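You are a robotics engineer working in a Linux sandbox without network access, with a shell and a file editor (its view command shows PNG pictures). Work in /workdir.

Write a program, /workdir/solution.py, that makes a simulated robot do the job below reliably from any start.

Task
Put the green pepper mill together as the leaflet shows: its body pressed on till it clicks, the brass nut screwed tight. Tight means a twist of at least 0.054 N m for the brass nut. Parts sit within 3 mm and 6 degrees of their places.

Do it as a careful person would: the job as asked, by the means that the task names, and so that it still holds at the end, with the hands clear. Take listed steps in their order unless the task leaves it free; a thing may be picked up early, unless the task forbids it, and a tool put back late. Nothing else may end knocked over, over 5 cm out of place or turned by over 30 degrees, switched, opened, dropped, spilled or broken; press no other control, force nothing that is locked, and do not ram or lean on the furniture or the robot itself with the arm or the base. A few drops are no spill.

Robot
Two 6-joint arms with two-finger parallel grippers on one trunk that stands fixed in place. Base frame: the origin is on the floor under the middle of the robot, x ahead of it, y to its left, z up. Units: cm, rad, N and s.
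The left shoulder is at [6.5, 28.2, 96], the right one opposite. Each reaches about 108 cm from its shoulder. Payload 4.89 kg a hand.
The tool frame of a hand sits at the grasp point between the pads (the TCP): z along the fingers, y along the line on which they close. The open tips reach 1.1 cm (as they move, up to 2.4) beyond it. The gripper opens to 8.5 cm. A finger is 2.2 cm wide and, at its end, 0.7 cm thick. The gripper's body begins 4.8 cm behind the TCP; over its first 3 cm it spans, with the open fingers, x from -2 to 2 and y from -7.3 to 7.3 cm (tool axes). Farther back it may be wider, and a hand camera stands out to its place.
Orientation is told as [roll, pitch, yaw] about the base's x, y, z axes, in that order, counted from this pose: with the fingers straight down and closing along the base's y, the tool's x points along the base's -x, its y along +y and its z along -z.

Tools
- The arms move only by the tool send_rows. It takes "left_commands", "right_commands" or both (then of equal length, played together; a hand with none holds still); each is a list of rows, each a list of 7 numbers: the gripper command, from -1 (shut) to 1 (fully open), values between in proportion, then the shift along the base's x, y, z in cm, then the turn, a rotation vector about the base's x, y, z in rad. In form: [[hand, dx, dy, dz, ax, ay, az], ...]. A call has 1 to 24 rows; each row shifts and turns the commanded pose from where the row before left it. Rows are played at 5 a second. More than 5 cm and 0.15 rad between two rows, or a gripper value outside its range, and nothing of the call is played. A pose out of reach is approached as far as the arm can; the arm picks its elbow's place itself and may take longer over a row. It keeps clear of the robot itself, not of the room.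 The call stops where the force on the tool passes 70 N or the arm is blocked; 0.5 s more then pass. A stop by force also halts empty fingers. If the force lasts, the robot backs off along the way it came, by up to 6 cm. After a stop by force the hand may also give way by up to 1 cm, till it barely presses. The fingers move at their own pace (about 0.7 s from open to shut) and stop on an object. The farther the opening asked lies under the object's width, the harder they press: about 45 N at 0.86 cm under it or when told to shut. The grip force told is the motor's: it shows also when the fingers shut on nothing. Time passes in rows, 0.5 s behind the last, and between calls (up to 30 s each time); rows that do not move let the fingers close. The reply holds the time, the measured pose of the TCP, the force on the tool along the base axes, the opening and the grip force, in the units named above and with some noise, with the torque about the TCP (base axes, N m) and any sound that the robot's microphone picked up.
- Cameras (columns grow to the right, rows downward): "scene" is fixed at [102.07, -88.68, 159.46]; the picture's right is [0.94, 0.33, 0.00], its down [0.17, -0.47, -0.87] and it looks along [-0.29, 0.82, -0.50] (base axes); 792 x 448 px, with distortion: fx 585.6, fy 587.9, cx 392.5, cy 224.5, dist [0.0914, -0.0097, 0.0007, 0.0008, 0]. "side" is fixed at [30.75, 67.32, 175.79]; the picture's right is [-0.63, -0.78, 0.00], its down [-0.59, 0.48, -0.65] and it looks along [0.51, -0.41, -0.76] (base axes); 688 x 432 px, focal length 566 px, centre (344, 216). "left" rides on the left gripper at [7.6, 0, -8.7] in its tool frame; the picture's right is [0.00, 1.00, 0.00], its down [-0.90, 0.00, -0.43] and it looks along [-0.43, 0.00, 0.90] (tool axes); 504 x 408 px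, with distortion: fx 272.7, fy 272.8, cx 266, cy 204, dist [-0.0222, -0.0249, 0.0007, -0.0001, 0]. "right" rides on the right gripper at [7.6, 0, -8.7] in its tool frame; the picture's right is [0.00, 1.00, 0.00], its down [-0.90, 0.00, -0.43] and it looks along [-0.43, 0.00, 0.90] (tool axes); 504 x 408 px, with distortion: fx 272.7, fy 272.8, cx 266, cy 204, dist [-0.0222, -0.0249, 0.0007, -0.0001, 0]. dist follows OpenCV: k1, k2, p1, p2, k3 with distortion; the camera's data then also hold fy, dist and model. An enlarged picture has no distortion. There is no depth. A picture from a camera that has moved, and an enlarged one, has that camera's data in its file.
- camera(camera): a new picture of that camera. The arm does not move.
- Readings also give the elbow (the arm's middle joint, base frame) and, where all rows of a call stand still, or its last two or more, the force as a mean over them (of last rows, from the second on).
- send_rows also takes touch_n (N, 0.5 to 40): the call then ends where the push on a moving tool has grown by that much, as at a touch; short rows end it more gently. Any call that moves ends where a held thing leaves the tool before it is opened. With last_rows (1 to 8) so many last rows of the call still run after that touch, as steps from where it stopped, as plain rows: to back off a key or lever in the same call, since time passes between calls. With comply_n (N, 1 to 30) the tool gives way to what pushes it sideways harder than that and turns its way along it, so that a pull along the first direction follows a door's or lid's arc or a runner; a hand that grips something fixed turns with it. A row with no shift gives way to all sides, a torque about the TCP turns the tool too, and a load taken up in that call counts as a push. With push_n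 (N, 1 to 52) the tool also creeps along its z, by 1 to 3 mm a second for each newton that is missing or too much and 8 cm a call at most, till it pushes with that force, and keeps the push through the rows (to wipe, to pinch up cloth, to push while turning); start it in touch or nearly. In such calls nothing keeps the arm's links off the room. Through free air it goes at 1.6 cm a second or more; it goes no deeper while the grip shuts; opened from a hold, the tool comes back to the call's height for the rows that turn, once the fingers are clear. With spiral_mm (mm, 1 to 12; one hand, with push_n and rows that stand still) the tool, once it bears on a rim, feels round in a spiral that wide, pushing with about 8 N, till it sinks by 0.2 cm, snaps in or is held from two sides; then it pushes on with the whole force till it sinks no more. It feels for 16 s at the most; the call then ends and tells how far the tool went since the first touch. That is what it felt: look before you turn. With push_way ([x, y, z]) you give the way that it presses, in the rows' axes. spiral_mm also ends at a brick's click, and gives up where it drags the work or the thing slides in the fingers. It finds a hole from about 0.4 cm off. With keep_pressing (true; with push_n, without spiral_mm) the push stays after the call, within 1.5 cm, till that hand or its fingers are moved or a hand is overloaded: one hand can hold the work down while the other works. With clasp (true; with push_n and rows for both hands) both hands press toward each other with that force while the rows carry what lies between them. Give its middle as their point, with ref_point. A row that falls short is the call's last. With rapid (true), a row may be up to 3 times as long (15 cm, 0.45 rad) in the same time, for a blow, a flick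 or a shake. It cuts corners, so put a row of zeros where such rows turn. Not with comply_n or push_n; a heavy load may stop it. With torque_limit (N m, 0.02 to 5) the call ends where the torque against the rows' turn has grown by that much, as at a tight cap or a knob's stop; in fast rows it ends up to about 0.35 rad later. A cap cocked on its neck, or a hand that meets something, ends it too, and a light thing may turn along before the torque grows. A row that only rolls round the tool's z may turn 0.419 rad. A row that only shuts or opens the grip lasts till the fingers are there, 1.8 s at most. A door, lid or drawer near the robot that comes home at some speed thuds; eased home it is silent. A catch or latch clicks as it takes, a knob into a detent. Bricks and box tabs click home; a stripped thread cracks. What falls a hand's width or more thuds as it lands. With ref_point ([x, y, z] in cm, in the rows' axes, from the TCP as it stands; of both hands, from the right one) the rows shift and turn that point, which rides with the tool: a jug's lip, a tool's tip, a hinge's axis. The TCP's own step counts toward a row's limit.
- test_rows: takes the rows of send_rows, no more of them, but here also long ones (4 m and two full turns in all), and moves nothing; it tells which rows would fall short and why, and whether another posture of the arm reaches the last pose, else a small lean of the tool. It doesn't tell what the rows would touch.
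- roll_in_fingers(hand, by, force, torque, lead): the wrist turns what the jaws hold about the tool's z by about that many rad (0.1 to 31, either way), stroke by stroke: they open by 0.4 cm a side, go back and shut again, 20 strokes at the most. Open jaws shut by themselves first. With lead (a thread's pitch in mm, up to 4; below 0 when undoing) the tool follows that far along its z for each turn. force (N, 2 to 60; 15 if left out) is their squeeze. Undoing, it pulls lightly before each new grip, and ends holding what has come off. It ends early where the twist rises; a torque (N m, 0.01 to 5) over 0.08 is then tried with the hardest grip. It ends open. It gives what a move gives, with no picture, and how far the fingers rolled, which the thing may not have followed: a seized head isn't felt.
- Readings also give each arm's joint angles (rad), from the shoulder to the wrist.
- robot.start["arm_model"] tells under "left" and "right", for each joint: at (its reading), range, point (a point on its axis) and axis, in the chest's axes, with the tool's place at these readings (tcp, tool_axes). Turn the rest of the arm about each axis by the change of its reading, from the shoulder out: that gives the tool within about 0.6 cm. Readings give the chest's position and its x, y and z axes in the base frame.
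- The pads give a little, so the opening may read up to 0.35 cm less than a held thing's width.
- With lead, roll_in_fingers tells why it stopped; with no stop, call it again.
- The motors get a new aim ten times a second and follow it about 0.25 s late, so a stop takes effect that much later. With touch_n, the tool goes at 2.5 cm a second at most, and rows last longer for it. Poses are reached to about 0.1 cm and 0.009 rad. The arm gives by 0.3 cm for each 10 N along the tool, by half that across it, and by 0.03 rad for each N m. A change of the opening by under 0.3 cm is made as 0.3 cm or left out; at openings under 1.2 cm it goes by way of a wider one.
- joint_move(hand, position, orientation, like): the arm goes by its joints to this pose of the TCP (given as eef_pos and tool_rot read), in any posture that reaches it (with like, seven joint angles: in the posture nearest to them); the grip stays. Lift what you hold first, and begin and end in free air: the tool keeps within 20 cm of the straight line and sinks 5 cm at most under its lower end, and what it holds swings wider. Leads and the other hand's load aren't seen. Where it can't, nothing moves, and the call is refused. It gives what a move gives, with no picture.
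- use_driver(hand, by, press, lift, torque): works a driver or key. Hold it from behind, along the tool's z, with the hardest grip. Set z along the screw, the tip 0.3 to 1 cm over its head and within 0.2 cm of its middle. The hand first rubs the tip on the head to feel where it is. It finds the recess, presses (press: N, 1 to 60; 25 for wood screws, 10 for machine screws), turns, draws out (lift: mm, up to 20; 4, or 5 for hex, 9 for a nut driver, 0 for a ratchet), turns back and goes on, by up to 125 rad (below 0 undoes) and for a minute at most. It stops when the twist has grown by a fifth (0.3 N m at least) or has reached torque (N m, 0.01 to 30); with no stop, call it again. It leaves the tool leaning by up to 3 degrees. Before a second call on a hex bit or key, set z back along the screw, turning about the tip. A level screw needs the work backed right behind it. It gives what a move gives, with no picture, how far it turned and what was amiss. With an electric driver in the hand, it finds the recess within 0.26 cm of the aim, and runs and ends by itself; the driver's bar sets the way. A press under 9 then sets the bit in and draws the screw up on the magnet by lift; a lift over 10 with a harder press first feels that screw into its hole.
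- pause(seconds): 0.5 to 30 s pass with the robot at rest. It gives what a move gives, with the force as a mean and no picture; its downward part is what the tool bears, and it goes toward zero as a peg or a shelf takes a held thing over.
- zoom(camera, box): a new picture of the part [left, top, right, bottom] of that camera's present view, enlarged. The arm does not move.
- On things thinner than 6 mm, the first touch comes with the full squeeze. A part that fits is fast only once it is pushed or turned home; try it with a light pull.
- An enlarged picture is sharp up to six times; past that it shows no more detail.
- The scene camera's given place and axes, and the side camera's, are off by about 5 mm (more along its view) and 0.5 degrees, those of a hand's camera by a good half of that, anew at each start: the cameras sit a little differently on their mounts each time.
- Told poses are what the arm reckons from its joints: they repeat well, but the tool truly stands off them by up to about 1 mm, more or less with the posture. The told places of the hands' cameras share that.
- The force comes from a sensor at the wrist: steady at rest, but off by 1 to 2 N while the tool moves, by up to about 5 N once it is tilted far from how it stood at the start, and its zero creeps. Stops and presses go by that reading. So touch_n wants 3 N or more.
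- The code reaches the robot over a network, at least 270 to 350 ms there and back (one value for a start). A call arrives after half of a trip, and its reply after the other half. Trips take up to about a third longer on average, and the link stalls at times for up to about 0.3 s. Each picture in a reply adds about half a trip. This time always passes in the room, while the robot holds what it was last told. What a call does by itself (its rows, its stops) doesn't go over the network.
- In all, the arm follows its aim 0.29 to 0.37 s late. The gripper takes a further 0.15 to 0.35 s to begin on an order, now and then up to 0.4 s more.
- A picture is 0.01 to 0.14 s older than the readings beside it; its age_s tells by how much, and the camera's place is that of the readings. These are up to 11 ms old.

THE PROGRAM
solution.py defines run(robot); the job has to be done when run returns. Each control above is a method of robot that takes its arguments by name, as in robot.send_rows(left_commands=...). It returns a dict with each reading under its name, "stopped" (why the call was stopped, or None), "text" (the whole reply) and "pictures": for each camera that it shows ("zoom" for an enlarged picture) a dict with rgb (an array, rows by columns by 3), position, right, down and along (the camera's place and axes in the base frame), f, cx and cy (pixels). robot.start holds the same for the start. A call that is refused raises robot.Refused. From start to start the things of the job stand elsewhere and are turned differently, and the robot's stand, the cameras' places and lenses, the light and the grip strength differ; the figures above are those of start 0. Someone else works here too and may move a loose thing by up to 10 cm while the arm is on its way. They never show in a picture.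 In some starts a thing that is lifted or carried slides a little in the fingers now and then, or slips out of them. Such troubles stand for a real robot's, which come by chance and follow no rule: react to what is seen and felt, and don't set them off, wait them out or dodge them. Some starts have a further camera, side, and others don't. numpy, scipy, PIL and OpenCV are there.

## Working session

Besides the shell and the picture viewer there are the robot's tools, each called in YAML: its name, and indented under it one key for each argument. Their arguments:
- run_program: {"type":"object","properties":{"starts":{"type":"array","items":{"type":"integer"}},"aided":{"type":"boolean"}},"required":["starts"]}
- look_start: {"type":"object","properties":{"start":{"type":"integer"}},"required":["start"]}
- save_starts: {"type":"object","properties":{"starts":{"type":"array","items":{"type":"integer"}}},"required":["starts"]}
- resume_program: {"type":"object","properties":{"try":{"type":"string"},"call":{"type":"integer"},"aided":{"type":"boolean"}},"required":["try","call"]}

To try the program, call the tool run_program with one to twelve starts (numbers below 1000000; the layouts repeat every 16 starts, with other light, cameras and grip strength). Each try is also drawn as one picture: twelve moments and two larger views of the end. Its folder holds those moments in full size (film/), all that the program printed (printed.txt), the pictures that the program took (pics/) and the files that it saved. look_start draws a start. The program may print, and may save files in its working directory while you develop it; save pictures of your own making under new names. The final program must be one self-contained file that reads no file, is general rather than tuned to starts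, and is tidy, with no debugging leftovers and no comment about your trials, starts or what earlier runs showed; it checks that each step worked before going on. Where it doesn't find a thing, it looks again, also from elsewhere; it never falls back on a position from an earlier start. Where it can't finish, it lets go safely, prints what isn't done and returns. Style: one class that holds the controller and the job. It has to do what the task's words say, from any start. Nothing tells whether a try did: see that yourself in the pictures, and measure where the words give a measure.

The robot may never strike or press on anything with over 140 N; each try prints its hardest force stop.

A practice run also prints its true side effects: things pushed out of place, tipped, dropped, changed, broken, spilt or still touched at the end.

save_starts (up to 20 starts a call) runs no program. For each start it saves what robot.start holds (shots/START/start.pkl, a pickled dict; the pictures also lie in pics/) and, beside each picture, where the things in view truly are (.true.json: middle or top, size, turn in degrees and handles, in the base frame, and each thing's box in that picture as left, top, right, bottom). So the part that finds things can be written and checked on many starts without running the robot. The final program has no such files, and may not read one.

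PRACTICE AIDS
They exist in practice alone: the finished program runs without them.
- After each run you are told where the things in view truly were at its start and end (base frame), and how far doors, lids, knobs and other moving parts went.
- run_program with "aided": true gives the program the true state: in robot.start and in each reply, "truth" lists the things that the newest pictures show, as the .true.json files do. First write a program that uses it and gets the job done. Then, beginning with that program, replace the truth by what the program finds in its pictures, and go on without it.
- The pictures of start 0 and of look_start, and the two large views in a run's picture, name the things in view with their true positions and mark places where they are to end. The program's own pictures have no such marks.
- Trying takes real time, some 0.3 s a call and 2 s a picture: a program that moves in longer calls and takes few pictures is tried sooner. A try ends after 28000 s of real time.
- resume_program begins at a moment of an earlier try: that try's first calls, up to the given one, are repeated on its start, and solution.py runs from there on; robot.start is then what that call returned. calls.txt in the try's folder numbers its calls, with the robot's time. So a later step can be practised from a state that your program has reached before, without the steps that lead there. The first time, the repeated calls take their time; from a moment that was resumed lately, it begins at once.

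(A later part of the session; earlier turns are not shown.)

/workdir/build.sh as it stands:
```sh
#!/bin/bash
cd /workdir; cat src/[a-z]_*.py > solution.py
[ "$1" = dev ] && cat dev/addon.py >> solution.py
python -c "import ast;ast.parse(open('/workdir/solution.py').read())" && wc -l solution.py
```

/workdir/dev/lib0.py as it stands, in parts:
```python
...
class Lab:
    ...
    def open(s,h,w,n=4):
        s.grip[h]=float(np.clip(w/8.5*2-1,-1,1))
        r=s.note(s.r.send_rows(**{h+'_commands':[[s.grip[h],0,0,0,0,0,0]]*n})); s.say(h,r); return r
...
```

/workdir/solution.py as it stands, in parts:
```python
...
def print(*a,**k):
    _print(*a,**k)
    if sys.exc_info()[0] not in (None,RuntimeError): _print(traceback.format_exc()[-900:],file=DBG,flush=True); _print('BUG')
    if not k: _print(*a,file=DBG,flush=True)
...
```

run_program:
  starts: [148,149,150,151,152,153,154,155,156,157,158,159]
  aided: true

```text
start 148: the program ran to its end; ended at 863 s after 367 calls; force stops 0; side effects: none; picture: runs/047_start148/film.png
truly, at the start (base frame, cm): mill foot middle [82.7, 0.9, 91.3], turned 141.0 degrees; mill shaft middle [82.0, -15.8, 99.7], turned -126.0 degrees; grinding ring middle [80.2, -7.2, 90.9], turned 165.0 degrees; mill spring middle [83.5, 8.2, 91.2], turned -85.0 degrees; shaft guide middle [70.9, 17.3, 91.3], turned 174.0 degrees; green mill top middle [72.0, -12.0, 92.2], turned -112.0 degrees; green mill body middle [84.6, 15.1, 92.7], turned -169.0 degrees; brass nut middle [73.1, 4.2, 90.8], turned -156.0 degrees; shaft rack middle [81.9, -15.8, 90.9], turned -126.0 degrees; dish cloth middle [81.7, -33.2, 90.1], its own corners [[69.6, -20.8, 90.3], [69.1, -44.5, 90.1], [93.0, -45.1, 90.1], [93.5,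 -21.4, 90.1]], 100% lying open
truly, at the end (base frame, cm): mill foot middle [73.7, -2.8, 91.3], turned 171.0 degrees; mill shaft middle [73.7, -2.7, 99.6], turned -119.0 degrees; grinding ring middle [73.7, -2.8, 92.5], turned 32.0 degrees; mill spring middle [73.8, -2.7, 94.4], turned -50.0 degrees; shaft guide middle [73.7, -2.8, 102.9], turned 157.0 degrees; green mill top middle [73.7, -2.7, 105.3], turned -117.0 degrees; green mill body middle [73.7, -2.8, 97.2], turned 150.0 degrees; brass nut middle [73.7, -2.7, 108.3], turned -125.0 degrees
truly, parts that move: salt mill nut turns from 0 (shut) to 180 (open) degrees: 0 at the start, 0 to 0 on the way, 0 at the end; salt mill head turns from 0 (shut) to 360 (open) degrees: 0 at the start, 0 to 0 on the way, 0 at the end; kitchen scale tare button slides from 0 (shut) to 2 (open) mm: -0 at the start, -0 to -0 on the way, -0 at the end
Trouble: the spring slipped out of the fingers.

start 149: the program ran to its end; ended at 838 s after 350 calls; force stops 0; side effects: none; picture: runs/047_start149/film.png
truly, at the start (base frame, cm): mill foot middle [71.5, -4.8, 91.3], turned 35.0 degrees; mill shaft middle [72.2, -25.5, 99.7], turned -103.0 degrees; grinding ring middle [73.2, -16.4, 90.9], turned -54.0 degrees; mill spring middle [62.6, -2.3, 91.2], turned 59.0 degrees; shaft guide middle [62.4, -18.2, 91.3], turned 137.0 degrees; green mill top middle [57.0, -3.1, 92.2], turned -80.0 degrees; green mill body middle [71.9, 6.0, 95.6], turned -101.0 degrees; brass nut middle [61.8, -25.2, 90.8], turned 106.0 degrees; leaflet middle [66.2, 32.8, 103.3], turned -89.0 degrees; dish cloth middle [66.7, -43.2, 90.1], its own corners [[54.6, -30.8, 90.3], [54.1, -54.4, 90.1], [78.0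, -55.1, 90.1], [78.5, -31.4, 90.1]], 100% lying open; shaft rack middle [72.2, -25.5, 90.9], turned -103.0 degrees; salt mill nut middle [93.0, 29.0, 108.4], turned to 0.0 degrees (shut 0.0, open 180.0); salt mill head middle [93.0, 29.0, 105.2], turned to 0.0 degrees (shut 0.0, open 360.0)
truly, at the end (base frame, cm): mill foot middle [71.5, -4.8, 91.3], turned 35.0 degrees; mill shaft middle [71.6, -4.8, 99.6], turned -47.0 degrees; grinding ring middle [71.6, -4.7, 92.5], turned -83.0 degrees; mill spring middle [71.6, -4.8, 94.4], turned 72.0 degrees; shaft guide middle [71.5, -4.7, 102.9], turned 138.0 degrees; green mill top middle [71.6, -4.7, 105.3], turned -46.0 degrees; green mill body middle [71.5, -4.8, 97.2], turned -113.0 degrees; brass nut middle [71.6, -4.7, 108.3], turned 123.0 degrees; leaflet middle [66.2, 32.8, 103.3], turned -89.0 degrees
truly, parts that move: salt mill nut turns from 0 (shut) to 180 (open) degrees: 0 at the start, 0 to 0 on the way, 0 at the end; salt mill head turns from 0 (shut) to 360 (open) degrees: 0 at the start, 0 to 0 on the way, 0 at the end; kitchen scale tare button slides from 0 (shut) to 2 (open) mm: -0 at the start, -0 to -0 on the way, -0 at the end; kettle switch turns from 0 (shut) to 14 (open) degrees: 0 at the start, 0 to 0 on the way, 0 at the end
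Trouble: the nut slipped out of the fingers.

start 150: the program ran to its end; ended at 905 s after 396 calls; force stops 0; side effects: none; picture: runs/047_start150/film.png
truly, at the start (base frame, cm): mill foot middle [72.0, 0.1, 91.3], turned 135.0 degrees; mill shaft middle [80.1, -12.1, 99.7], turned -83.0 degrees; grinding ring middle [68.9, -13.5, 90.9], turned -106.0 degrees; mill spring middle [65.0, 3.1, 91.2], turned -152.0 degrees; shaft guide middle [63.2, -7.1, 91.3], turned 58.0 degrees; green mill top middle [69.9, 9.9, 92.2], turned -93.0 degrees; green mill body middle [77.8, 14.2, 92.7], turned 89.0 degrees; brass nut middle [63.1, 16.4, 90.8], turned -13.0 degrees; leaflet middle [73.0, 44.0, 103.3], turned -90.0 degrees; dish cloth middle [71.7, -33.2, 90.1], its own corners [[59.6, -20.8, 90.3], [59.1, -44.5, 90.1], [83.0, -45.1, 90.1], [83.5, -21.4, 90.1]], 100% lying open
truly, at the end (base frame, cm): mill foot middle [72.0, 0.1, 91.3], turned 135.0 degrees; mill shaft middle [72.0, 0.0, 99.6], turned -70.0 degrees; grinding ring middle [72.0, 0.0, 92.5], turned -110.0 degrees; mill spring middle [72.0, 0.1, 94.4], turned -174.0 degrees; shaft guide middle [72.1, 0.0, 102.9], turned 113.0 degrees; green mill top middle [72.0, 0.0, 105.3], turned -71.0 degrees; green mill body middle [72.0, 0.1, 97.2], turned 179.0 degrees; brass nut middle [72.0, 0.0, 108.3], turned -38.0 degrees
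truly, parts that move: salt mill nut turns from 0 (shut) to 180 (open) degrees: 0 at the start, 0 to 0 on the way, 0 at the end; salt mill head turns from 0 (shut) to 360 (open) degrees: 0 at the start, 0 to 0 on the way, 0 at the end; kettle switch turns from 0 (shut) to 14 (open) degrees: 0 at the start, 0 to 0 on the way, 0 at the end; kitchen scale tare button slides from 0 (shut) to 2 (open) mm: -0 at the start, -0 to -0 on the way, -0 at the end
Trouble: the guide slipped out of the fingers.
Trouble: the nut slipped out of the fingers.

start 151: the program ran to its end; ended at 786 s after 327 calls; force stops 0; side effects: none; picture: runs/047_start151/film.png
truly, at the start (base frame, cm): mill foot middle [76.4, 5.6, 91.3], turned -88.0 degrees; mill shaft middle [78.7, -4.7, 99.7], turned -103.0 degrees; grinding ring middle [70.1, -6.2, 90.9], turned -165.0 degrees; mill spring middle [71.2, -1.1, 91.2], turned -157.0 degrees; shaft guide middle [63.6, 0.4, 91.3], turned 133.0 degrees; green mill top middle [70.6, 16.2, 92.2], turned 166.0 degrees; green mill body middle [80.0, 14.0, 95.6], turned -90.0 degrees; brass nut middle [65.2, -18.6, 90.8], turned 117.0 degrees; leaflet middle [71.0, 44.6, 103.3], turned -86.0 degrees; dish cloth middle [71.7, -33.2, 90.1], its own corners [[59.6, -20.8, 90.3], [59.1, -44.4, 90.1], [83.0, -45.1, 90.1], [83.5, -21.4, 90.1]], 100% lying open; shaft rack middle [78.6, -4.7, 90.9], turned -103.0 degrees
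truly, at the end (base frame, cm): mill foot middle [75.9, -14.8, 91.3], turned -43.0 degrees; mill shaft middle [75.9, -14.9, 99.6], turned -130.0 degrees; grinding ring middle [76.0, -14.9, 92.5], turned -178.0 degrees; mill spring middle [75.9, -14.8, 94.4], turned -170.0 degrees; shaft guide middle [75.9, -14.9, 102.9], turned 113.0 degrees; green mill top middle [75.9, -14.9, 105.3], turned 140.0 degrees; green mill body middle [75.9, -14.8, 97.2], turned -122.0 degrees; brass nut middle [75.9, -14.9, 108.3], turned 134.0 degrees; leaflet middle [71.0, 44.6, 103.3], turned -86.0 degrees
truly, parts that move: salt mill nut turns from 0 (shut) to 180 (open) degrees: 0 at the start, 0 to 0 on the way, 0 at the end; salt mill head turns from 0 (shut) to 360 (open) degrees: 0 at the start, 0 to 0 on the way, 0 at the end; kettle switch turns from 0 (shut) to 14 (open) degrees: 0 at the start, 0 to 0 on the way, 0 at the end; kitchen scale tare button slides from 0 (shut) to 2 (open) mm: -0 at the start, -0 to -0 on the way, -0 at the end; kettle lid turns from 0 (shut) to 82 (open) degrees: -0 at the start, -0 to -0 on the way, -0 at the end

start 152: the program ran to its end; ended at 869 s after 362 calls; force stops 0; side effects: none; picture: runs/047_start152/film.png
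truly, at the start (base frame, cm): mill foot middle [71.6, -1.1, 91.3], turned -163.0 degrees; mill shaft middle [73.1, -16.7, 99.7], turned -56.0 degrees; grinding ring middle [60.9, -20.9, 90.9], turned 143.0 degrees; mill spring middle [64.0, 3.8, 91.2], turned -34.0 degrees; shaft guide middle [57.7, 12.9, 91.3], turned -180.0 degrees; green mill top middle [65.8, 11.7, 92.2], turned 38.0 degrees; green mill body middle [74.4, 10.5, 95.6], turned -88.0 degrees; brass nut middle [64.1, -9.6, 90.8], turned -144.0 degrees; leaflet middle [66.6, 38.8, 103.3], turned -87.0 degrees; dish cloth middle [66.7, -38.2, 90.1], its own corners [[54.6, -25.8, 90.3], [54.1, -49.5, 90.1], [78.0, -50.1, 90.1], [78.5, -26.4, 90.1]], 100% lying open; shaft rack middle [73.1, -16.7, 90.9], turned -56.0 degrees; salt mill nut middle [93.0, 34.0, 108.4], turned to 0.0 degrees (shut 0.0, open 180.0); salt mill head middle [93.0, 34.0, 105.2], turned to 0.0 degrees (shut 0.0, open 360.0)
truly, at the end (base frame, cm): mill foot middle [71.6, -1.1, 91.3], turned -163.0 degrees; mill shaft middle [71.7, -1.1, 99.6], turned -65.0 degrees; grinding ring middle [71.6, -1.1, 92.5], turned 155.0 degrees; mill spring middle [71.6, -1.2, 94.4], turned -73.0 degrees; shaft guide middle [71.6, -1.1, 102.9], turned 165.0 degrees; green mill top middle [71.7, -1.1, 105.3], turned 28.0 degrees; green mill body middle [71.6, -1.1, 97.2], turned -105.0 degrees; brass nut middle [71.7, -1.1, 108.3], turned -120.0 degrees; leaflet middle [66.6, 38.8, 103.3], turned -87.0 degrees
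truly, parts that move: salt mill nut turns from 0 (shut) to 180 (open) degrees: 0 at the start, 0 to 0 on the way, 0 at the end; salt mill head turns from 0 (shut) to 360 (open) degrees: 0 at the start, 0 to 0 on the way, 0 at the end; kettle switch turns from 0 (shut) to 14 (open) degrees: 0 at the start, 0 to 0 on the way, 0 at the end; kitchen scale tare button slides from 0 (shut) to 2 (open) mm: -0 at the start, -0 to -0 on the way, -0 at the end
Trouble: the spring isn't where it was.

start 153: the program ran to its end; ended at 797 s after 333 calls; force stops 0; side effects: none; picture: runs/047_start153/film.png
truly, at the start (base frame, cm): mill foot middle [65.4, 13.0, 91.3], turned 62.0 degrees; mill shaft middle [73.6, -5.1, 99.7], turned -122.0 degrees; grinding ring middle [57.2, 14.9, 90.9], turned 162.0 degrees; mill spring middle [72.6, 2.8, 91.2], turned 71.0 degrees; shaft guide middle [64.1, 0.4, 91.3], turned 71.0 degrees; green mill top middle [65.7, 22.3, 92.2], turned 9.0 degrees; green mill body middle [74.7, 21.1, 95.6], turned -87.0 degrees; brass nut middle [57.5, 4.0, 90.8], turned -60.0 degrees; leaflet middle [68.0, 49.0, 103.3], turned -90.0 degrees; salt mill nut middle [93.0, 44.0, 108.4], turned to 0.0 degrees (shut 0.0, open 180.0); salt mill head middle [93.0, 44.0, 105.2], turned to 0.0 degrees (shut 0.0, open 360.0); salt mill middle [93.0, 44.0, 96.3], turned -90.0 degrees
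truly, at the end (base frame, cm): mill foot middle [65.5, -5.4, 91.3], turned 47.0 degrees; mill shaft middle [65.5, -5.4, 99.6], turned -117.0 degrees; grinding ring middle [65.6, -5.4, 92.5], turned 133.0 degrees; mill spring middle [65.6, -5.5, 94.4], turned 95.0 degrees; shaft guide middle [65.5, -5.4, 102.9], turned 98.0 degrees; green mill top middle [65.5, -5.4, 105.3], turned -117.0 degrees; green mill body middle [65.5, -5.4, 97.2], turned -135.0 degrees; brass nut middle [65.5, -5.4, 108.3], turned -65.0 degrees; leaflet middle [68.0, 49.0, 103.3], turned -90.0 degrees; dish cloth middle [66.7, -28.2, 90.1], its own corners [[54.6, -15.8, 90.3], [54.1, -39.5, 90.1], [78.0, -40.1, 90.1], [78.5, -16.4, 90.1]], 100% lying open
truly, parts that move: salt mill nut turns from 0 (shut) to 180 (open) degrees: 0 at the start, 0 to 0 on the way, 0 at the end; salt mill head turns from 0 (shut) to 360 (open) degrees: 0 at the start, 0 to 0 on the way, 0 at the end; kitchen scale tare button slides from 0 (shut) to 2 (open) mm: -0 at the start, -0 to -0 on the way, -0 at the end

start 154: the program ran to its end; ended at 745 s after 304 calls; force stops 0; side effects: none; picture: runs/047_start154/film.png
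truly, at the start (base frame, cm): mill foot middle [63.8, -3.9, 91.3], turned 6.0 degrees; mill shaft middle [79.4, -3.7, 99.7], turned -109.0 degrees; grinding ring middle [62.1, 15.1, 90.9], turned 112.0 degrees; mill spring middle [66.5, -18.5, 91.2], turned 66.0 degrees; shaft guide middle [64.1, 3.9, 91.3], turned 87.0 degrees; green mill top middle [71.9, 13.9, 92.2], turned 121.0 degrees; green mill body middle [80.0, 14.0, 95.6], turned -90.0 degrees; brass nut middle [74.1, 5.2, 90.8], turned -17.0 degrees; leaflet middle [71.4, 42.8, 103.3], turned -88.0 degrees
truly, at the end (base frame, cm): mill foot middle [63.7, -3.9, 91.3], turned 6.0 degrees; mill shaft middle [63.7, -3.9, 99.6], turned -115.0 degrees; grinding ring middle [63.7, -4.0, 92.5], turned 95.0 degrees; mill spring middle [63.7, -4.0, 94.4], turned 86.0 degrees; shaft guide middle [63.8, -3.9, 102.9], turned 107.0 degrees; green mill top middle [63.8, -3.9, 105.3], turned 65.0 degrees; green mill body middle [63.7, -3.9, 97.2], turned -143.0 degrees; brass nut middle [63.7, -3.9, 108.3], turned -8.0 degrees; leaflet middle [71.4, 42.8, 103.3], turned -88.0 degrees
truly, parts that move: salt mill nut turns from 0 (shut) to 180 (open) degrees: 0 at the start, 0 to 0 on the way, 0 at the end; salt mill head turns from 0 (shut) to 360 (open) degrees: 0 at the start, 0 to 0 on the way, 0 at the end; kitchen scale tare button slides from 0 (shut) to 2 (open) mm: -0 at the start, -0 to -0 on the way, -0 at the end

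start 155: the program ran to its end; ended at 789 s after 332 calls; force stops 0; side effects: none; picture: runs/047_start155/film.png
truly, at the start (base frame, cm): mill foot middle [81.4, -1.0, 91.3], turned 13.0 degrees; mill shaft middle [87.2, -10.2, 99.7], turned -80.0 degrees; grinding ring middle [73.1, -7.8, 90.9], turned -120.0 degrees; mill spring middle [77.9, -15.4, 91.2], turned -49.0 degrees; shaft guide middle [74.7, 15.4, 91.3], turned -6.0 degrees; green mill top middle [72.1, 6.4, 92.2], turned 54.0 degrees; green mill body middle [84.7, 14.0, 92.7], turned -120.0 degrees; brass nut middle [87.1, -17.9, 90.8], turned 90.0 degrees; dish cloth middle [81.7, -33.2, 90.1], its own corners [[69.6, -20.8, 90.3], [69.1, -44.4, 90.1], [93.0, -45.1, 90.1], [93.5, -21.4, 90.1]], 100% lying open; shaft rack middle [87.2, -10.2, 90.9], turned -80.0 degrees; leaflet middle [81.4, 43.7, 103.3], turned -89.0 degrees
truly, at the end (base frame, cm): mill foot middle [72.5, -1.3, 91.3], turned -32.0 degrees; mill shaft middle [72.5, -1.3, 99.6], turned -63.0 degrees; grinding ring middle [72.5, -1.4, 92.5], turned -134.0 degrees; mill spring middle [72.5, -1.3, 94.4], turned -36.0 degrees; shaft guide middle [72.5, -1.3, 102.9], turned -65.0 degrees; green mill top middle [72.5, -1.3, 105.3], turned 118.0 degrees; green mill body middle [72.5, -1.3, 97.2], turned 153.0 degrees; brass nut middle [72.5, -1.3, 108.3], turned 106.0 degrees
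truly, parts that move: kitchen scale tare button slides from 0 (shut) to 2 (open) mm: -0 at the start, -0 to -0 on the way, -0 at the end; salt mill head turns from 0 (shut) to 360 (open) degrees: 0 at the start, 0 to 0 on the way, 0 at the end; salt mill nut turns from 0 (shut) to 180 (open) degrees: 0 at the start, 0 to 0 on the way, 0 at the end; kettle switch turns from 0 (shut) to 14 (open) degrees: 0 at the start, 0 to 0 on the way, 0 at the end

start 156: the program ran to its end; ended at 766 s after 341 calls; force stops 0; side effects: none; picture: runs/047_start156/film.png
truly, at the start (base frame, cm): mill foot middle [81.8, 9.9, 91.3], turned -166.0 degrees; mill shaft middle [89.0, 0.4, 99.7], turned -81.0 degrees; grinding ring middle [77.9, -1.7, 90.9], turned 16.0 degrees; mill spring middle [76.8, -6.9, 91.2], turned 176.0 degrees; shaft guide middle [72.2, 12.0, 91.3], turned 12.0 degrees; green mill top middle [76.9, 24.4, 92.2], turned 68.0 degrees; green mill body middle [89.7, 22.4, 95.6], turned -94.0 degrees; brass nut middle [86.5, -8.3, 90.8], turned -61.0 degrees; leaflet middle [81.0, 58.5, 103.3], turned -92.0 degrees
truly, at the end (base frame, cm): mill foot middle [73.6, 4.7, 91.3], turned -165.0 degrees; mill shaft middle [73.7, 4.7, 99.6], turned -61.0 degrees; grinding ring middle [73.6, 4.7, 92.5], turned -28.0 degrees; mill spring middle [73.7, 4.7, 94.4], turned -171.0 degrees; shaft guide middle [73.7, 4.7, 102.9], turned 24.0 degrees; green mill top middle [73.7, 4.7, 105.3], turned 30.0 degrees; green mill body middle [73.6, 4.7, 97.2], turned -81.0 degrees; brass nut middle [73.7, 4.7, 108.3], turned -48.0 degrees
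truly, parts that move: kitchen scale tare button slides from 0 (shut) to 2 (open) mm: -0 at the start, -0 to -0 on the way, -0 at the end; salt mill head turns from 0 (shut) to 360 (open) degrees: 0 at the start, 0 to 0 on the way, 0 at the end; salt mill nut turns from 0 (shut) to 180 (open) degrees: 0 at the start, 0 to 0 on the way, 0 at the end

start 157: the program ran to its end; ended at 795 s after 331 calls; force stops 0; side effects: none; picture: runs/047_start157/film.png
truly, at the start (base frame, cm): mill foot middle [81.6, 1.8, 91.3], turned 61.0 degrees; mill shaft middle [85.2, -11.8, 99.7], turned -90.0 degrees; grinding ring middle [75.4, -14.4, 90.9], turned 110.0 degrees; mill spring middle [67.5, 7.6, 91.2], turned 136.0 degrees; shaft guide middle [68.8, 13.7, 91.3], turned 69.0 degrees; green mill top middle [71.7, -5.2, 92.2], turned 33.0 degrees; green mill body middle [79.4, 14.1, 92.7], turned -53.0 degrees; brass nut middle [68.3, 3.0, 90.8], turned -119.0 degrees; leaflet middle [76.9, 44.3, 103.3], turned -90.0 degrees
truly, at the end (base frame, cm): mill foot middle [68.3, -12.4, 91.3], turned 61.0 degrees; mill shaft middle [68.3, -12.4, 99.6], turned -72.0 degrees; grinding ring middle [68.3, -12.5, 92.5], turned 35.0 degrees; mill spring middle [68.3, -12.4, 94.4], turned -177.0 degrees; shaft guide middle [68.4, -12.4, 102.9], turned 56.0 degrees; green mill top middle [68.4, -12.4, 105.3], turned 107.0 degrees; green mill body middle [68.3, -12.4, 97.2], turned 150.0 degrees; brass nut middle [68.4, -12.4, 108.3], turned -129.0 degrees
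truly, parts that move: salt mill head turns from 0 (shut) to 360 (open) degrees: 0 at the start, 0 to 0 on the way, 0 at the end; salt mill nut turns from 0 (shut) to 180 (open) degrees: 0 at the start, 0 to 0 on the way, 0 at the end; kitchen scale tare button slides from 0 (shut) to 2 (open) mm: -0 at the start, -0 to -0 on the way, -0 at the end; kettle switch turns from 0 (shut) to 14 (open) degrees: 0 at the start, 0 to 0 on the way, 0 at the end

start 158: the program ran to its end; ended at 799 s after 345 calls; force stops 0; side effects: none; picture: runs/047_start158/film.png
truly, at the start (base frame, cm): mill foot middle [85.7, 5.9, 91.3], turned -87.0 degrees; mill shaft middle [86.0, -5.0, 99.7], turned -64.0 degrees; grinding ring middle [73.5, -10.5, 90.9], turned 54.0 degrees; mill spring middle [79.5, -14.3, 91.2], turned 60.0 degrees; shaft guide middle [74.6, 2.0, 91.3], turned -92.0 degrees; green mill top middle [76.1, 16.8, 92.2], turned -19.0 degrees; green mill body middle [85.1, 16.5, 92.7], turned 83.0 degrees; brass nut middle [78.8, 10.5, 90.8], turned 86.0 degrees; leaflet middle [81.0, 44.6, 103.3], turned -94.0 degrees; dish cloth middle [81.7, -33.2, 90.1], its own corners [[69.6, -20.8, 90.3], [69.1, -44.5, 90.1], [93.0, -45.1, 90.1], [93.5, -21.4, 90.1]], 100% lying open
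truly, at the end (base frame, cm): mill foot middle [72.7, -4.3, 91.3], turned -87.0 degrees; mill shaft middle [72.7, -4.3, 99.6], turned -49.0 degrees; grinding ring middle [72.7, -4.3, 92.5], turned 9.0 degrees; mill spring middle [72.6, -4.3, 94.4], turned 77.0 degrees; shaft guide middle [72.7, -4.2, 102.9], turned -75.0 degrees; green mill top middle [72.7, -4.2, 105.3], turned -139.0 degrees; green mill body middle [72.7, -4.3, 97.2], turned -151.0 degrees; brass nut middle [72.7, -4.3, 108.3], turned 82.0 degrees
truly, parts that move: salt mill head turns from 0 (shut) to 360 (open) degrees: 0 at the start, 0 to 0 on the way, 0 at the end; salt mill nut turns from 0 (shut) to 180 (open) degrees: 0 at the start, 0 to 0 on the way, 0 at the end; kitchen scale tare button slides from 0 (shut) to 2 (open) mm: -0 at the start, -0 to -0 on the way, -0 at the end

start 159: the program ran to its end; ended at 751 s after 307 calls; force stops 0; side effects: none; picture: runs/047_start159/film.png
truly, at the start (base frame, cm): mill foot middle [77.7, -9.1, 91.3], turned -4.0 degrees; mill shaft middle [79.8, -17.5, 99.7], turned -90.0 degrees; grinding ring middle [68.9, -26.8, 90.9], turned 148.0 degrees; mill spring middle [69.3, -2.4, 91.2], turned -173.0 degrees; shaft guide middle [62.4, -14.7, 91.3], turned -97.0 degrees; green mill top middle [68.7, 7.4, 92.2], turned 8.0 degrees; green mill body middle [78.1, 6.9, 92.7], turned -175.0 degrees; brass nut middle [71.1, -18.0, 90.8], turned 110.0 degrees; leaflet middle [71.1, 33.1, 103.3], turned -90.0 degrees; dish cloth middle [71.7, -43.2, 90.1], its own corners [[59.6, -30.8, 90.3], [59.1, -54.5, 90.1], [83.0, -55.1, 90.1], [83.5, -31.4, 90.1]], 100% lying open
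truly, at the end (base frame, cm): mill foot middle [77.7, -9.1, 91.3], turned -4.0 degrees; mill shaft middle [77.7, -9.0, 99.6], turned -81.0 degrees; grinding ring middle [77.7, -9.1, 92.5], turned -133.0 degrees; mill spring middle [77.8, -9.0, 94.4], turned 164.0 degrees; shaft guide middle [77.7, -9.1, 102.9], turned -98.0 degrees; green mill top middle [77.7, -9.1, 105.3], turned 10.0 degrees; green mill body middle [77.7, -9.1, 97.2], turned -150.0 degrees; brass nut middle [77.7, -9.0, 108.3], turned 119.0 degrees; leaflet middle [71.1, 33.1, 103.3], turned -90.0 degrees
truly, parts that move: salt mill nut turns from 0 (shut) to 180 (open) degrees: 0 at the start, 0 to 0 on the way, 0 at the end; salt mill head turns from 0 (shut) to 360 (open) degrees: 0 at the start, 0 to 0 on the way, 0 at the end; kitchen scale tare button slides from 0 (shut) to 2 (open) mm: -0 at the start, -0 to -0 on the way, -0 at the end
```

```bash
cd /workdir; ./build.sh; python - <<'E'
import ast,re,collections
s=open('solution.py').read(); t=ast.parse(s)
used=collections.Counter([n.id for n in ast.walk(t) if isinstance(n,ast.Name) and isinstance(n.ctx,ast.Load)]+[n.attr for n in ast.walk(t) if isinstance(n,ast.Attribute) and isinstance(n.ctx,ast.Load)])
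defs=[n.name for n in ast.walk(t) if isinstance(n,(ast.FunctionDef,ast.ClassDef))]+[n.id for n in ast.walk(t) if isinstance(n,ast.Name) and isinstance(n.ctx,ast.Store)]+[n.attr for n in ast.walk(t) if isinstance(n,ast.Attribute) and isinstance(n.ctx,ast.Store)]+[a.asname or a.name for n in ast.walk(t) if isinstance(n,(ast.Import,ast.ImportFrom)) for a in n.names]
print('unused',sorted({d for d in defs if not used[d]}))
for f in ast.walk(t):
    if isinstance(f,ast.FunctionDef):
        loads={n.id for n in ast.walk(f) if isinstance(n,ast.Name) and isinstance(n.ctx,ast.Load)}
        u=[a.arg for a in f.args.args if a.arg not in loads and a.arg!='self']+[n.id for n in ast.walk(f) if isinstance(n,ast.Name) and isinstance(n.ctx,ast.Store) and n.id not in loads and n.id!='_']
        if u: print(f.name,u)
print('long',[i+1 for i,l in enumerate(s.split('\n')) if len(l)>120])
print([l for l in s.split('\n') if re.search(r'truth|open\(|pickle|debug|TODO|\bstart \d|trial\b',l)])
E
grep -n "^ *#" solution.py | cut -c1-140; sed -n '/^# ---.*geom\|^def shift/,/^def pointing/p' solution.py | head -70
```

```text
1944 solution.py
unused ['_', '__init__']
long []
[]
23:# Half-sections of the parts: corners (radius, height, whether the corner shows as a line).
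41:# Edges of the fully open pads, in the tool frame.
49:# The leaflet's easel: half its depth and length, its height, and how far behind its middle the top edge lies.
52:# Cylinders (radius, bottom, top) that cover each thing.
57:# The leaflet's order, and how high above the counter each part comes to rest (the nut: before it is turned).
65:# The spring's underside is dark, so its bright patch lies this much higher than it does.
68:# How wide each part is where it is held, and the wider places (bottom, top, width) that serve if need be.
73:# Colours as tones (see there) over those of the counter: middle and spread.
82:# ------------------------------------------------------------------ geometry
172:# ------------------------------------------------------------- arm and hand
178:# Among the spheres that cover an arm and its hand: the arm's, those below its elbow, the hand's bulky ones.
266:# ------------------------------------------------------------------ pictures
387:# ------------------------------------------------- fitting shapes to pictures
563:# ------------------------------------------------ finding things by colour
721:# ---------------------------------------------------------- parts and grasps
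935:    # ------------------------------------------------------------ planning
1170:    # -------------------------------------------------------------- moving
1250:    # ------------------------------------------------------------- looking
1570:    # ------------------------------------------------------------ handling
1696:    # ------------------------------------------------------------- the job
# ------------------------------------------------------------------ geometry

def shift(x=0.0, y=0.0, z=0.0):
    pose = np.eye(4)
    pose[:3, 3] = x, y, z
    return pose


def turn(axis, angle):
    """Pose, or poses, turned about an axis through the origin."""
    angle = np.asarray(angle, float)
    axis = np.eye(3)["xyz".index(axis)] if isinstance(axis, str) else axis
    pose = np.tile(np.eye(4), angle.shape + (1, 1))
    rotation = Rotation.from_rotvec(angle.reshape(-1, 1) * axis).as_matrix()
    pose[..., :3, :3] = rotation.reshape(angle.shape + (3, 3))
    return pose


def mapped(pose, points):
    """Points (n, 3) of a frame, or of several frames, in the frame above."""
    return points @ np.swapaxes(pose[..., :3, :3], -1, -2) + pose[..., None, :3, 3]


def inverted(pose):
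    return np.linalg.inv(pose)


def length(vectors):
    return np.linalg.norm(vectors, axis=-1)


def unit(vectors):
    return vectors / (length(vectors)[..., None] + 1e-12)


def dot(a, b):
    return np.sum(a * b, axis=-1)


def rotation_between(start, end):
    return Rotation.from_matrix(end[..., :3, :3] @ np.swapaxes(start[..., :3, :3], -1, -2)).as_rotvec()


def lean(pose):
    """Angle of a frame's z from the vertical, in degrees."""
    return float(np.degrees(np.arccos(np.clip(pose[2, 2], -1, 1))))


def is_lying(pose):
    return 10 < lean(pose) < 170


def heading(pose):
    return float(np.arctan2(pose[1, 0], pose[0, 0]))


def pointing(tilt, azimuth):
```

```bash
cd /workdir; cat src/c_cam.py src/d_fit.py
```

```text
# ------------------------------------------------------------------ pictures

def camera_pose(picture):
    pose = shift(*picture["position"])
    axes = np.transpose([picture[axis] for axis in ("right", "down", "along")])
    pose[:3, :3] = Rotation.from_matrix(axes).as_matrix()
    return pose


def project(view, points):
    """Columns, rows and depths of points in a picture."""
    x, y, z = np.moveaxis((points - view["pose"][:3, 3]) @ view["pose"][:3, :3], -1, 0)
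    depth = np.maximum(z, 1e-3)
    return view["cx"] - 0.5 + view["f"] * x / depth, view["cy"] - 0.5 + view["f"] * y / depth, z


def rays(view, columns, rows):
    x, y = (columns + 0.5 - view["cx"]) / view["f"], (rows + 0.5 - view["cy"]) / view["f"]
    return np.stack([x, y, np.ones_like(x)], -1) @ view["pose"][:3, :3].T


def on_level(view, columns, rows, height):
    """Where the rays of these pixels meet a level plane."""
    eye, way = view["pose"][:3, 3], rays(view, columns, rows)
    return eye + way * ((height - eye[2]) / way[..., 2])[..., None]


def sample(image, columns, rows):
    """Bilinear values at a 2-d array of pixel places; zero outside the picture."""
    return cv2.remap(image, columns.astype(np.float32), rows.astype(np.float32), cv2.INTER_LINEAR)


def blur(image, sigma):
    return cv2.GaussianBlur(image, (0, 0), sigma)


def clear_of_hand(view):
    """1 where the picture shows the room, 0 where it shows the hand that bears the camera."""
    if "clear" not in view:
        clear = np.ones(view["rgb"].shape[:2], np.float32)
        corners = np.array(list(itertools.product((-1, 1), repeat=3)))
        for _, to_local, half in hand_solids(view["tool"], view["opening"]):
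            columns, rows, depth = project(view, mapped(inverted(to_local), corners * half))
            outline = np.clip(np.stack([columns, rows], -1)[depth > 0.3], -2e4, 2e4)
            cv2.fillConvexPoly(clear, cv2.convexHull(outline.astype(np.int32)), 0)
        view["clear"] = cv2.erode(clear, np.ones((9, 9)))
    return view["clear"]


def level_grid(xs, ys, height):
    return np.stack(np.meshgrid(xs, ys, [height], indexing="ij"), -1)[:, :, 0]


def from_above(view, image, grid):
    """An image of a view redrawn on a level grid, and where on the grid it is valid."""
    columns, rows, depth = project(view, grid)
    return sample(image, columns, rows), (sample(clear_of_hand(view), columns, rows) > 0.99) & (depth > 1)


def small_motion(values):
    """The pose for three shifts and a rotation vector."""
    pose = shift(*values[:3])
    pose[:3, :3] = Rotation.from_rotvec(values[3:6]).as_matrix()
    return pose


def grain_matches(views, height, search):
    """Pairs of pixels in two views that show the same speck of the counter."""
    step, half = 0.08, 20
    reach = int(search / step)
    grid = level_grid(np.arange(48, 100, step), np.arange(-36, 36, step), height)
    grains = []
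    for view in views:
        grey, valid = from_above(view, np.log(view["rgb"].astype(np.float32).mean(2) + 15), grid)
        grain = np.clip(blur(grey, 1.0) - blur(grey, 7.0), -0.12, 0.12)
        grains.append((grain, ndimage.minimum_filter(valid, 2 * (half + reach) + 1, mode="constant")))
    matches = []
    for (a, (first, first_valid)), (b, (second, second_valid)) in itertools.combinations(enumerate(grains), 2):
        found = []
        for i, j in np.argwhere((first_valid & second_valid)[::36, ::36]) * 36:
            wide = half + reach
            score = cv2.matchTemplate(second[i - wide:i + wide + 1, j - wide:j + wide + 1],
                                      first[i - half:i + half + 1, j - half:j + half + 1], cv2.TM_CCOEFF_NORMED)
            _, best, _, (v, u) = cv2.minMaxLoc(score)
            if best > 0.55 and 0 < u < 2 * reach and 0 < v < 2 * reach:
                offset = [k - reach + peak_offset(*line) for k, line in
                          ((u, score[u - 1:u + 2, v]), (v, score[u, v - 1:v + 2]))]
                found.append([grid[i, j], grid[i, j] + step * np.array([*offset, 0])])
        if len(found) >= 6:
            found = np.array(found)
            matches.append((a, b, project(views[a], found[:, 0])[:2], project(views[b], found[:, 1])[:2]))
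    return matches


def peak_offset(before, peak, after):
    return 0.5 * (after - before) / np.maximum(2 * peak - before - after, 1e-9)


def calibrate(views, height):
    """The camera's error on its mount, the counter's height, and how many specks agree on them."""
    values = np.array([0, 0, 0, 0, 0, 0, height], float)
    spread = np.array([0.4, 0.4, 0.4, 0.008, 0.008, 0.008, 5.0])
    start = values.copy()

    def moved(values):
        return [dict(view, pose=view["told"] @ small_motion(values)) for view in views]

    def gaps(values):
        now = moved(values)
        return np.concatenate([(on_level(now[a], *first, values[6]) - on_level(now[b], *second, values[6]))[:, :2]
                               for a, b, first, second in matches])

    for search in (1.8, 0.5):
        matches = grain_matches(moved(values), values[6], search)
        if not matches:
            return np.eye(4), height, 0
        for scale in (0.3, 0.05):
            values = least_squares(lambda v: np.append(gaps(v), 0.03 * (v - start) / spread), values,
                                   loss="cauchy", f_scale=scale, x_scale=spread).x
    return small_motion(values), values[6], int(np.sum(length(gaps(values)) < 0.1))

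# ------------------------------------------------- fitting shapes to pictures

@functools.lru_cache(None)
def section(stack):
    """Filled half-section of stacked parts, 50 cells to the cm, a little shrunk."""
    image = np.zeros((1100, 200), np.uint8)
    for name, height in stack:
        outline = (np.array(PROFILE[name])[:, :2] + [0, height + 1]) * 50
        cv2.fillPoly(image, [np.round(outline).astype(np.int32)], 1)
    return cv2.erode(image, np.ones((5, 5))) > 0


def profile_edges(profile, eye):
    """Points and tangents of the rims and outlines that a turned shape shows to an eye."""
    corners = np.array(profile)
    start, run = corners[:, :2], np.roll(corners[:, :2], -1, 0) - corners[:, :2]
    normals = unit(run[:, ::-1] * [1, -1])
    away, bearing = np.hypot(eye[0], eye[1]), np.arctan2(eye[1], eye[0])
    points, tangents = [], []
    for k, (radius, height) in enumerate(start):
        angle = bearing + np.linspace(0, 2 * np.pi, int(12 + 22 * radius), endpoint=False)
        before, after = (n[0] * (away * np.cos(angle - bearing) - radius) + n[1] * (eye[2] - height) > 0
                         for n in normals[[k - 1, k]])
        angle = angle[(before | after if corners[k, 2] else before != after) & (radius > 0)]
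        points.append(np.stack([radius * np.cos(angle), radius * np.sin(angle), height + 0 * angle], -1))
        tangents.append(np.stack([-np.sin(angle), np.cos(angle), 0 * angle], -1))
        count = int(round(length(run[k]) / 0.22))
        if normals[k, 0] > 0.05 and count:
            radius, height = (start[k] + run[k] * (np.arange(count)[:, None] + 0.5) / count).T
            cosine = (radius[0] - normals[k, 1] * (eye[2] - height[0]) / normals[k, 0]) / max(away, 1e-6)
            for angle in bearing + np.arccos(cosine) * np.array([-1, 1]) if abs(cosine) < 1 else ():
                points.append(np.stack([radius * np.cos(angle), radius * np.sin(angle), height], -1))
                tangents.append(np.tile(unit(np.append(run[k, 0] * np.array([np.cos(angle), np.sin(angle)]),
                                                       run[k, 1])), (count, 1)))
    return np.concatenate(points), np.concatenate(tangents)


def part_edges(name, eye):
    points, tangents = profile_edges(PROFILE[name], eye)
    if name != "shaft":
        return points, tangents
    half, bottom, top = SQUARE
    turned = (points[:, 2] < bottom + 0.05) | (points[:, 2] > top - 0.05)
    square = np.array([(x, y, z) for x, y in itertools.product((-half, half), repeat=2)
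                       for z in np.arange(bottom + 0.3, top, 0.4)
                       if max(x * (eye[0] - x), y * (eye[1] - y)) > 0] or np.zeros((0, 3)))
    return np.concatenate([points[turned], square]), np.concatenate([tangents[turned], np.tile(UP, (len(square), 1))])


def sight_lines(points, eye, reach):
    steps = np.linspace(0.06, 1, 48) ** 2 * reach + 0.05
    return points[:, None] + unit(eye - points)[:, None] * steps[:, None]


def turned_shape(*stack):
    """The edge model of parts, given as (name, height), that stand on one axis."""
    def edges(eye):
        pieces = [part_edges(name, eye - height * UP) for name, height in stack]
        points = np.concatenate([piece[0] + height * UP for piece, (_, height) in zip(pieces, stack)])
        tangents = np.concatenate([piece[1] for piece in pieces])
        path, filled = sight_lines(points, eye, 9.0), section(stack)
        row = np.clip(np.round((path[..., 2] + 1) * 50), 0, filled.shape[0] - 1).astype(int)
        column = np.clip(np.round(length(path[..., :2]) * 50), 0, filled.shape[1] - 1).astype(int)
        seen = ~filled[row, column].any(1)
        return points[seen], tangents[seen]
    return edges


def wire_shape(lines):
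    """The edge model of straight lines, each given by its two ends."""
    points, tangents = [], []
    for start, end in np.array(lines, float):
        count = max(4, int(length(end - start) / 0.15))
        points.append(start + (end - start) * (np.arange(count)[:, None] + 0.5) / count)
        tangents.append(np.tile(unit(end - start), (count, 1)))
    return lambda eye: (np.concatenate(points), np.concatenate(tangents))


def tones(view):
    """Brightness and two colour differences, on a logarithmic scale."""
    red, green, blue = np.moveaxis(np.log(view["rgb"].astype(np.float32) + 14), -1, 0)
    return np.stack([(red + green + blue) / 3, 2.0 * (red - green), 1.3 * (green - blue)], -1)


def edge_peaks(view, points, tangents, reach):
    """For each model point the way across its edge, and offsets and strengths of picture edges that way."""
    if "slopes" not in view:
        smooth = blur(tones(view), 1.3)
        view["slopes"] = np.gradient(smooth, axis=1), np.gradient(smooth, axis=0)
    across = unit(np.cross(points - view["pose"][:3, 3], tangents))
    pixel = np.median(project(view, points)[2]) / view["f"]
    offsets = np.linspace(-reach, reach, 2 * int(np.clip(reach / pixel, 8, 160)) + 1)
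    columns, rows, _ = project(view, points[:, None] + across[:, None] * offsets[:, None])
    way = unit(np.stack([columns[:, -1] - columns[:, 0], rows[:, -1] - rows[:, 0]]).T).T[:, :, None, None]
    right, down = (sample(slope, columns, rows) for slope in view["slopes"])
    contrast = length(right * way[0] + down * way[1]) - 0.8 * length(down * way[0] - right * way[1])
    before, here, after = contrast[:, :-2], contrast[:, 1:-1], contrast[:, 2:]
    peaks = np.where((here > before) & (here >= after) & (here > 0), here, 0)
    places = offsets[1:-1] + (offsets[1] - offsets[0]) * peak_offset(before, here, after)
    best = np.argsort(-peaks, 1)[:, :8]
    peaks, places = np.take_along_axis(peaks, best, 1), np.take_along_axis(places, best, 1)
    return across, np.where(peaks > 0, places, 9.0), peaks ** 2 / (peaks ** 2 + 0.022 ** 2)


def shown_edges(shape, pose, view, hiders):
    """The model's points and tangents that a picture can show."""
    eye = view["pose"][:3, 3]
    points, tangents = shape(mapped(inverted(pose), eye[None])[0])
    points, tangents = mapped(pose, points), tangents @ pose[:3, :3].T
    columns, rows, depth = project(view, points)
    height, width = view["rgb"].shape[:2]
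    shown = (columns > 3) & (columns < width - 4) & (rows > 3) & (rows < height - 4) & (depth > 2)
    path = sight_lines(points, eye, 0.8 * np.median(length(points - eye)))
    for solid in [*hiders, *view.get("hiders", ())]:
        shown &= distance(path, solid).min(1) > 0
    return points[shown], tangents[shown]


def fit(shape, pose, views, spread, pivot=None, hiders=()):
    """Move a shape onto the edges in pictures.

    spread tells how far it is expected to shift along and to turn about the axes of pivot.
    Gives the pose and its support: the share of the shape's edges that the pictures bear out (nan if all are hidden).
    """
    pivot = pose if pivot is None else pivot
    spread, found, support = np.array(spread, float), np.zeros(6), 0.0
    random = np.random.default_rng(0)

    def placed(values):
        return pivot @ small_motion(values * spread) @ inverted(pivot) @ pose

    for starts, width in ((240, 2.5), (24, 0.6), (1, 0.0)):
        gains, places, strengths = [], [], []
        for view in views:
            points, tangents = shown_edges(shape, placed(found), view, hiders)
            if len(points) < 12:
                continue
            across, arms = unit(np.cross(points - view["pose"][:3, 3], tangents)), points - pivot[:3, 3]
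            gain = np.hstack([across @ pivot[:3, :3], np.cross(arms, across) @ pivot[:3, :3]]) * spread
            _, place, strength = edge_peaks(view, points, tangents, 0.15 + width * length(gain).max())
            gains.append(gain), places.append(place + (gain @ found)[:, None]), strengths.append(strength)
        if not gains:
            return pose, np.nan
        gain, place, strength = (np.concatenate(rows) for rows in (gains, places, strengths))
        if starts > 1:
            some = random.permutation(len(gain))[:160]
            gain, place, strength = gain[some], place[some], strength[some]
        guesses = found + 0.5 * width * random.normal(size=(starts, 6)) * (np.arange(starts) > 0)[:, None]
        for tolerance in np.geomspace(0.04 + 0.05 * width, 0.03, 8):
            for keep in (False, True):
                misses = place - (guesses @ gain.T)[..., None]
                weights = strength * np.exp(-0.5 * (misses / tolerance) ** 2)
                shares = weights.max(-1).mean(-1)
                if keep:
                    order = np.argsort(0.5 * dot(guesses, guesses) - 60 * shares)[:max(1, 2 * len(guesses) // 3)]
                    guesses, support = guesses[order], float(shares[order[0]])
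                    continue
                weights *= 60 / len(gain) / tolerance ** 2 / np.maximum(weights.sum(-1, keepdims=True), 1)
                normal = np.einsum("hn,ni,nj->hij", weights.sum(-1), gain, gain, optimize=True) + np.eye(6)
                guesses = np.linalg.solve(normal, (dot(weights, place) @ gain)[..., None])[..., 0]
        found = guesses[0]
    return placed(found), support


def imprint(shape, pose, view):
    """The edge model of a part as one picture shows it, which is truer than its drawing from that side."""
    points, tangents = shown_edges(shape, pose, view, ())
    if len(points) < 24:
        return shape
    across, places, strengths = edge_peaks(view, points, tangents, 0.15)
    strengths = strengths * np.exp(-0.5 * (places / 0.05) ** 2)
    clear = strengths.max(1) > 0.2
    points = points + across * np.take_along_axis(places, strengths.argmax(1)[:, None], 1)
    edges = mapped(inverted(pose), points[clear]), tangents[clear] @ pose[:3, :3]
    return lambda eye: edges
```

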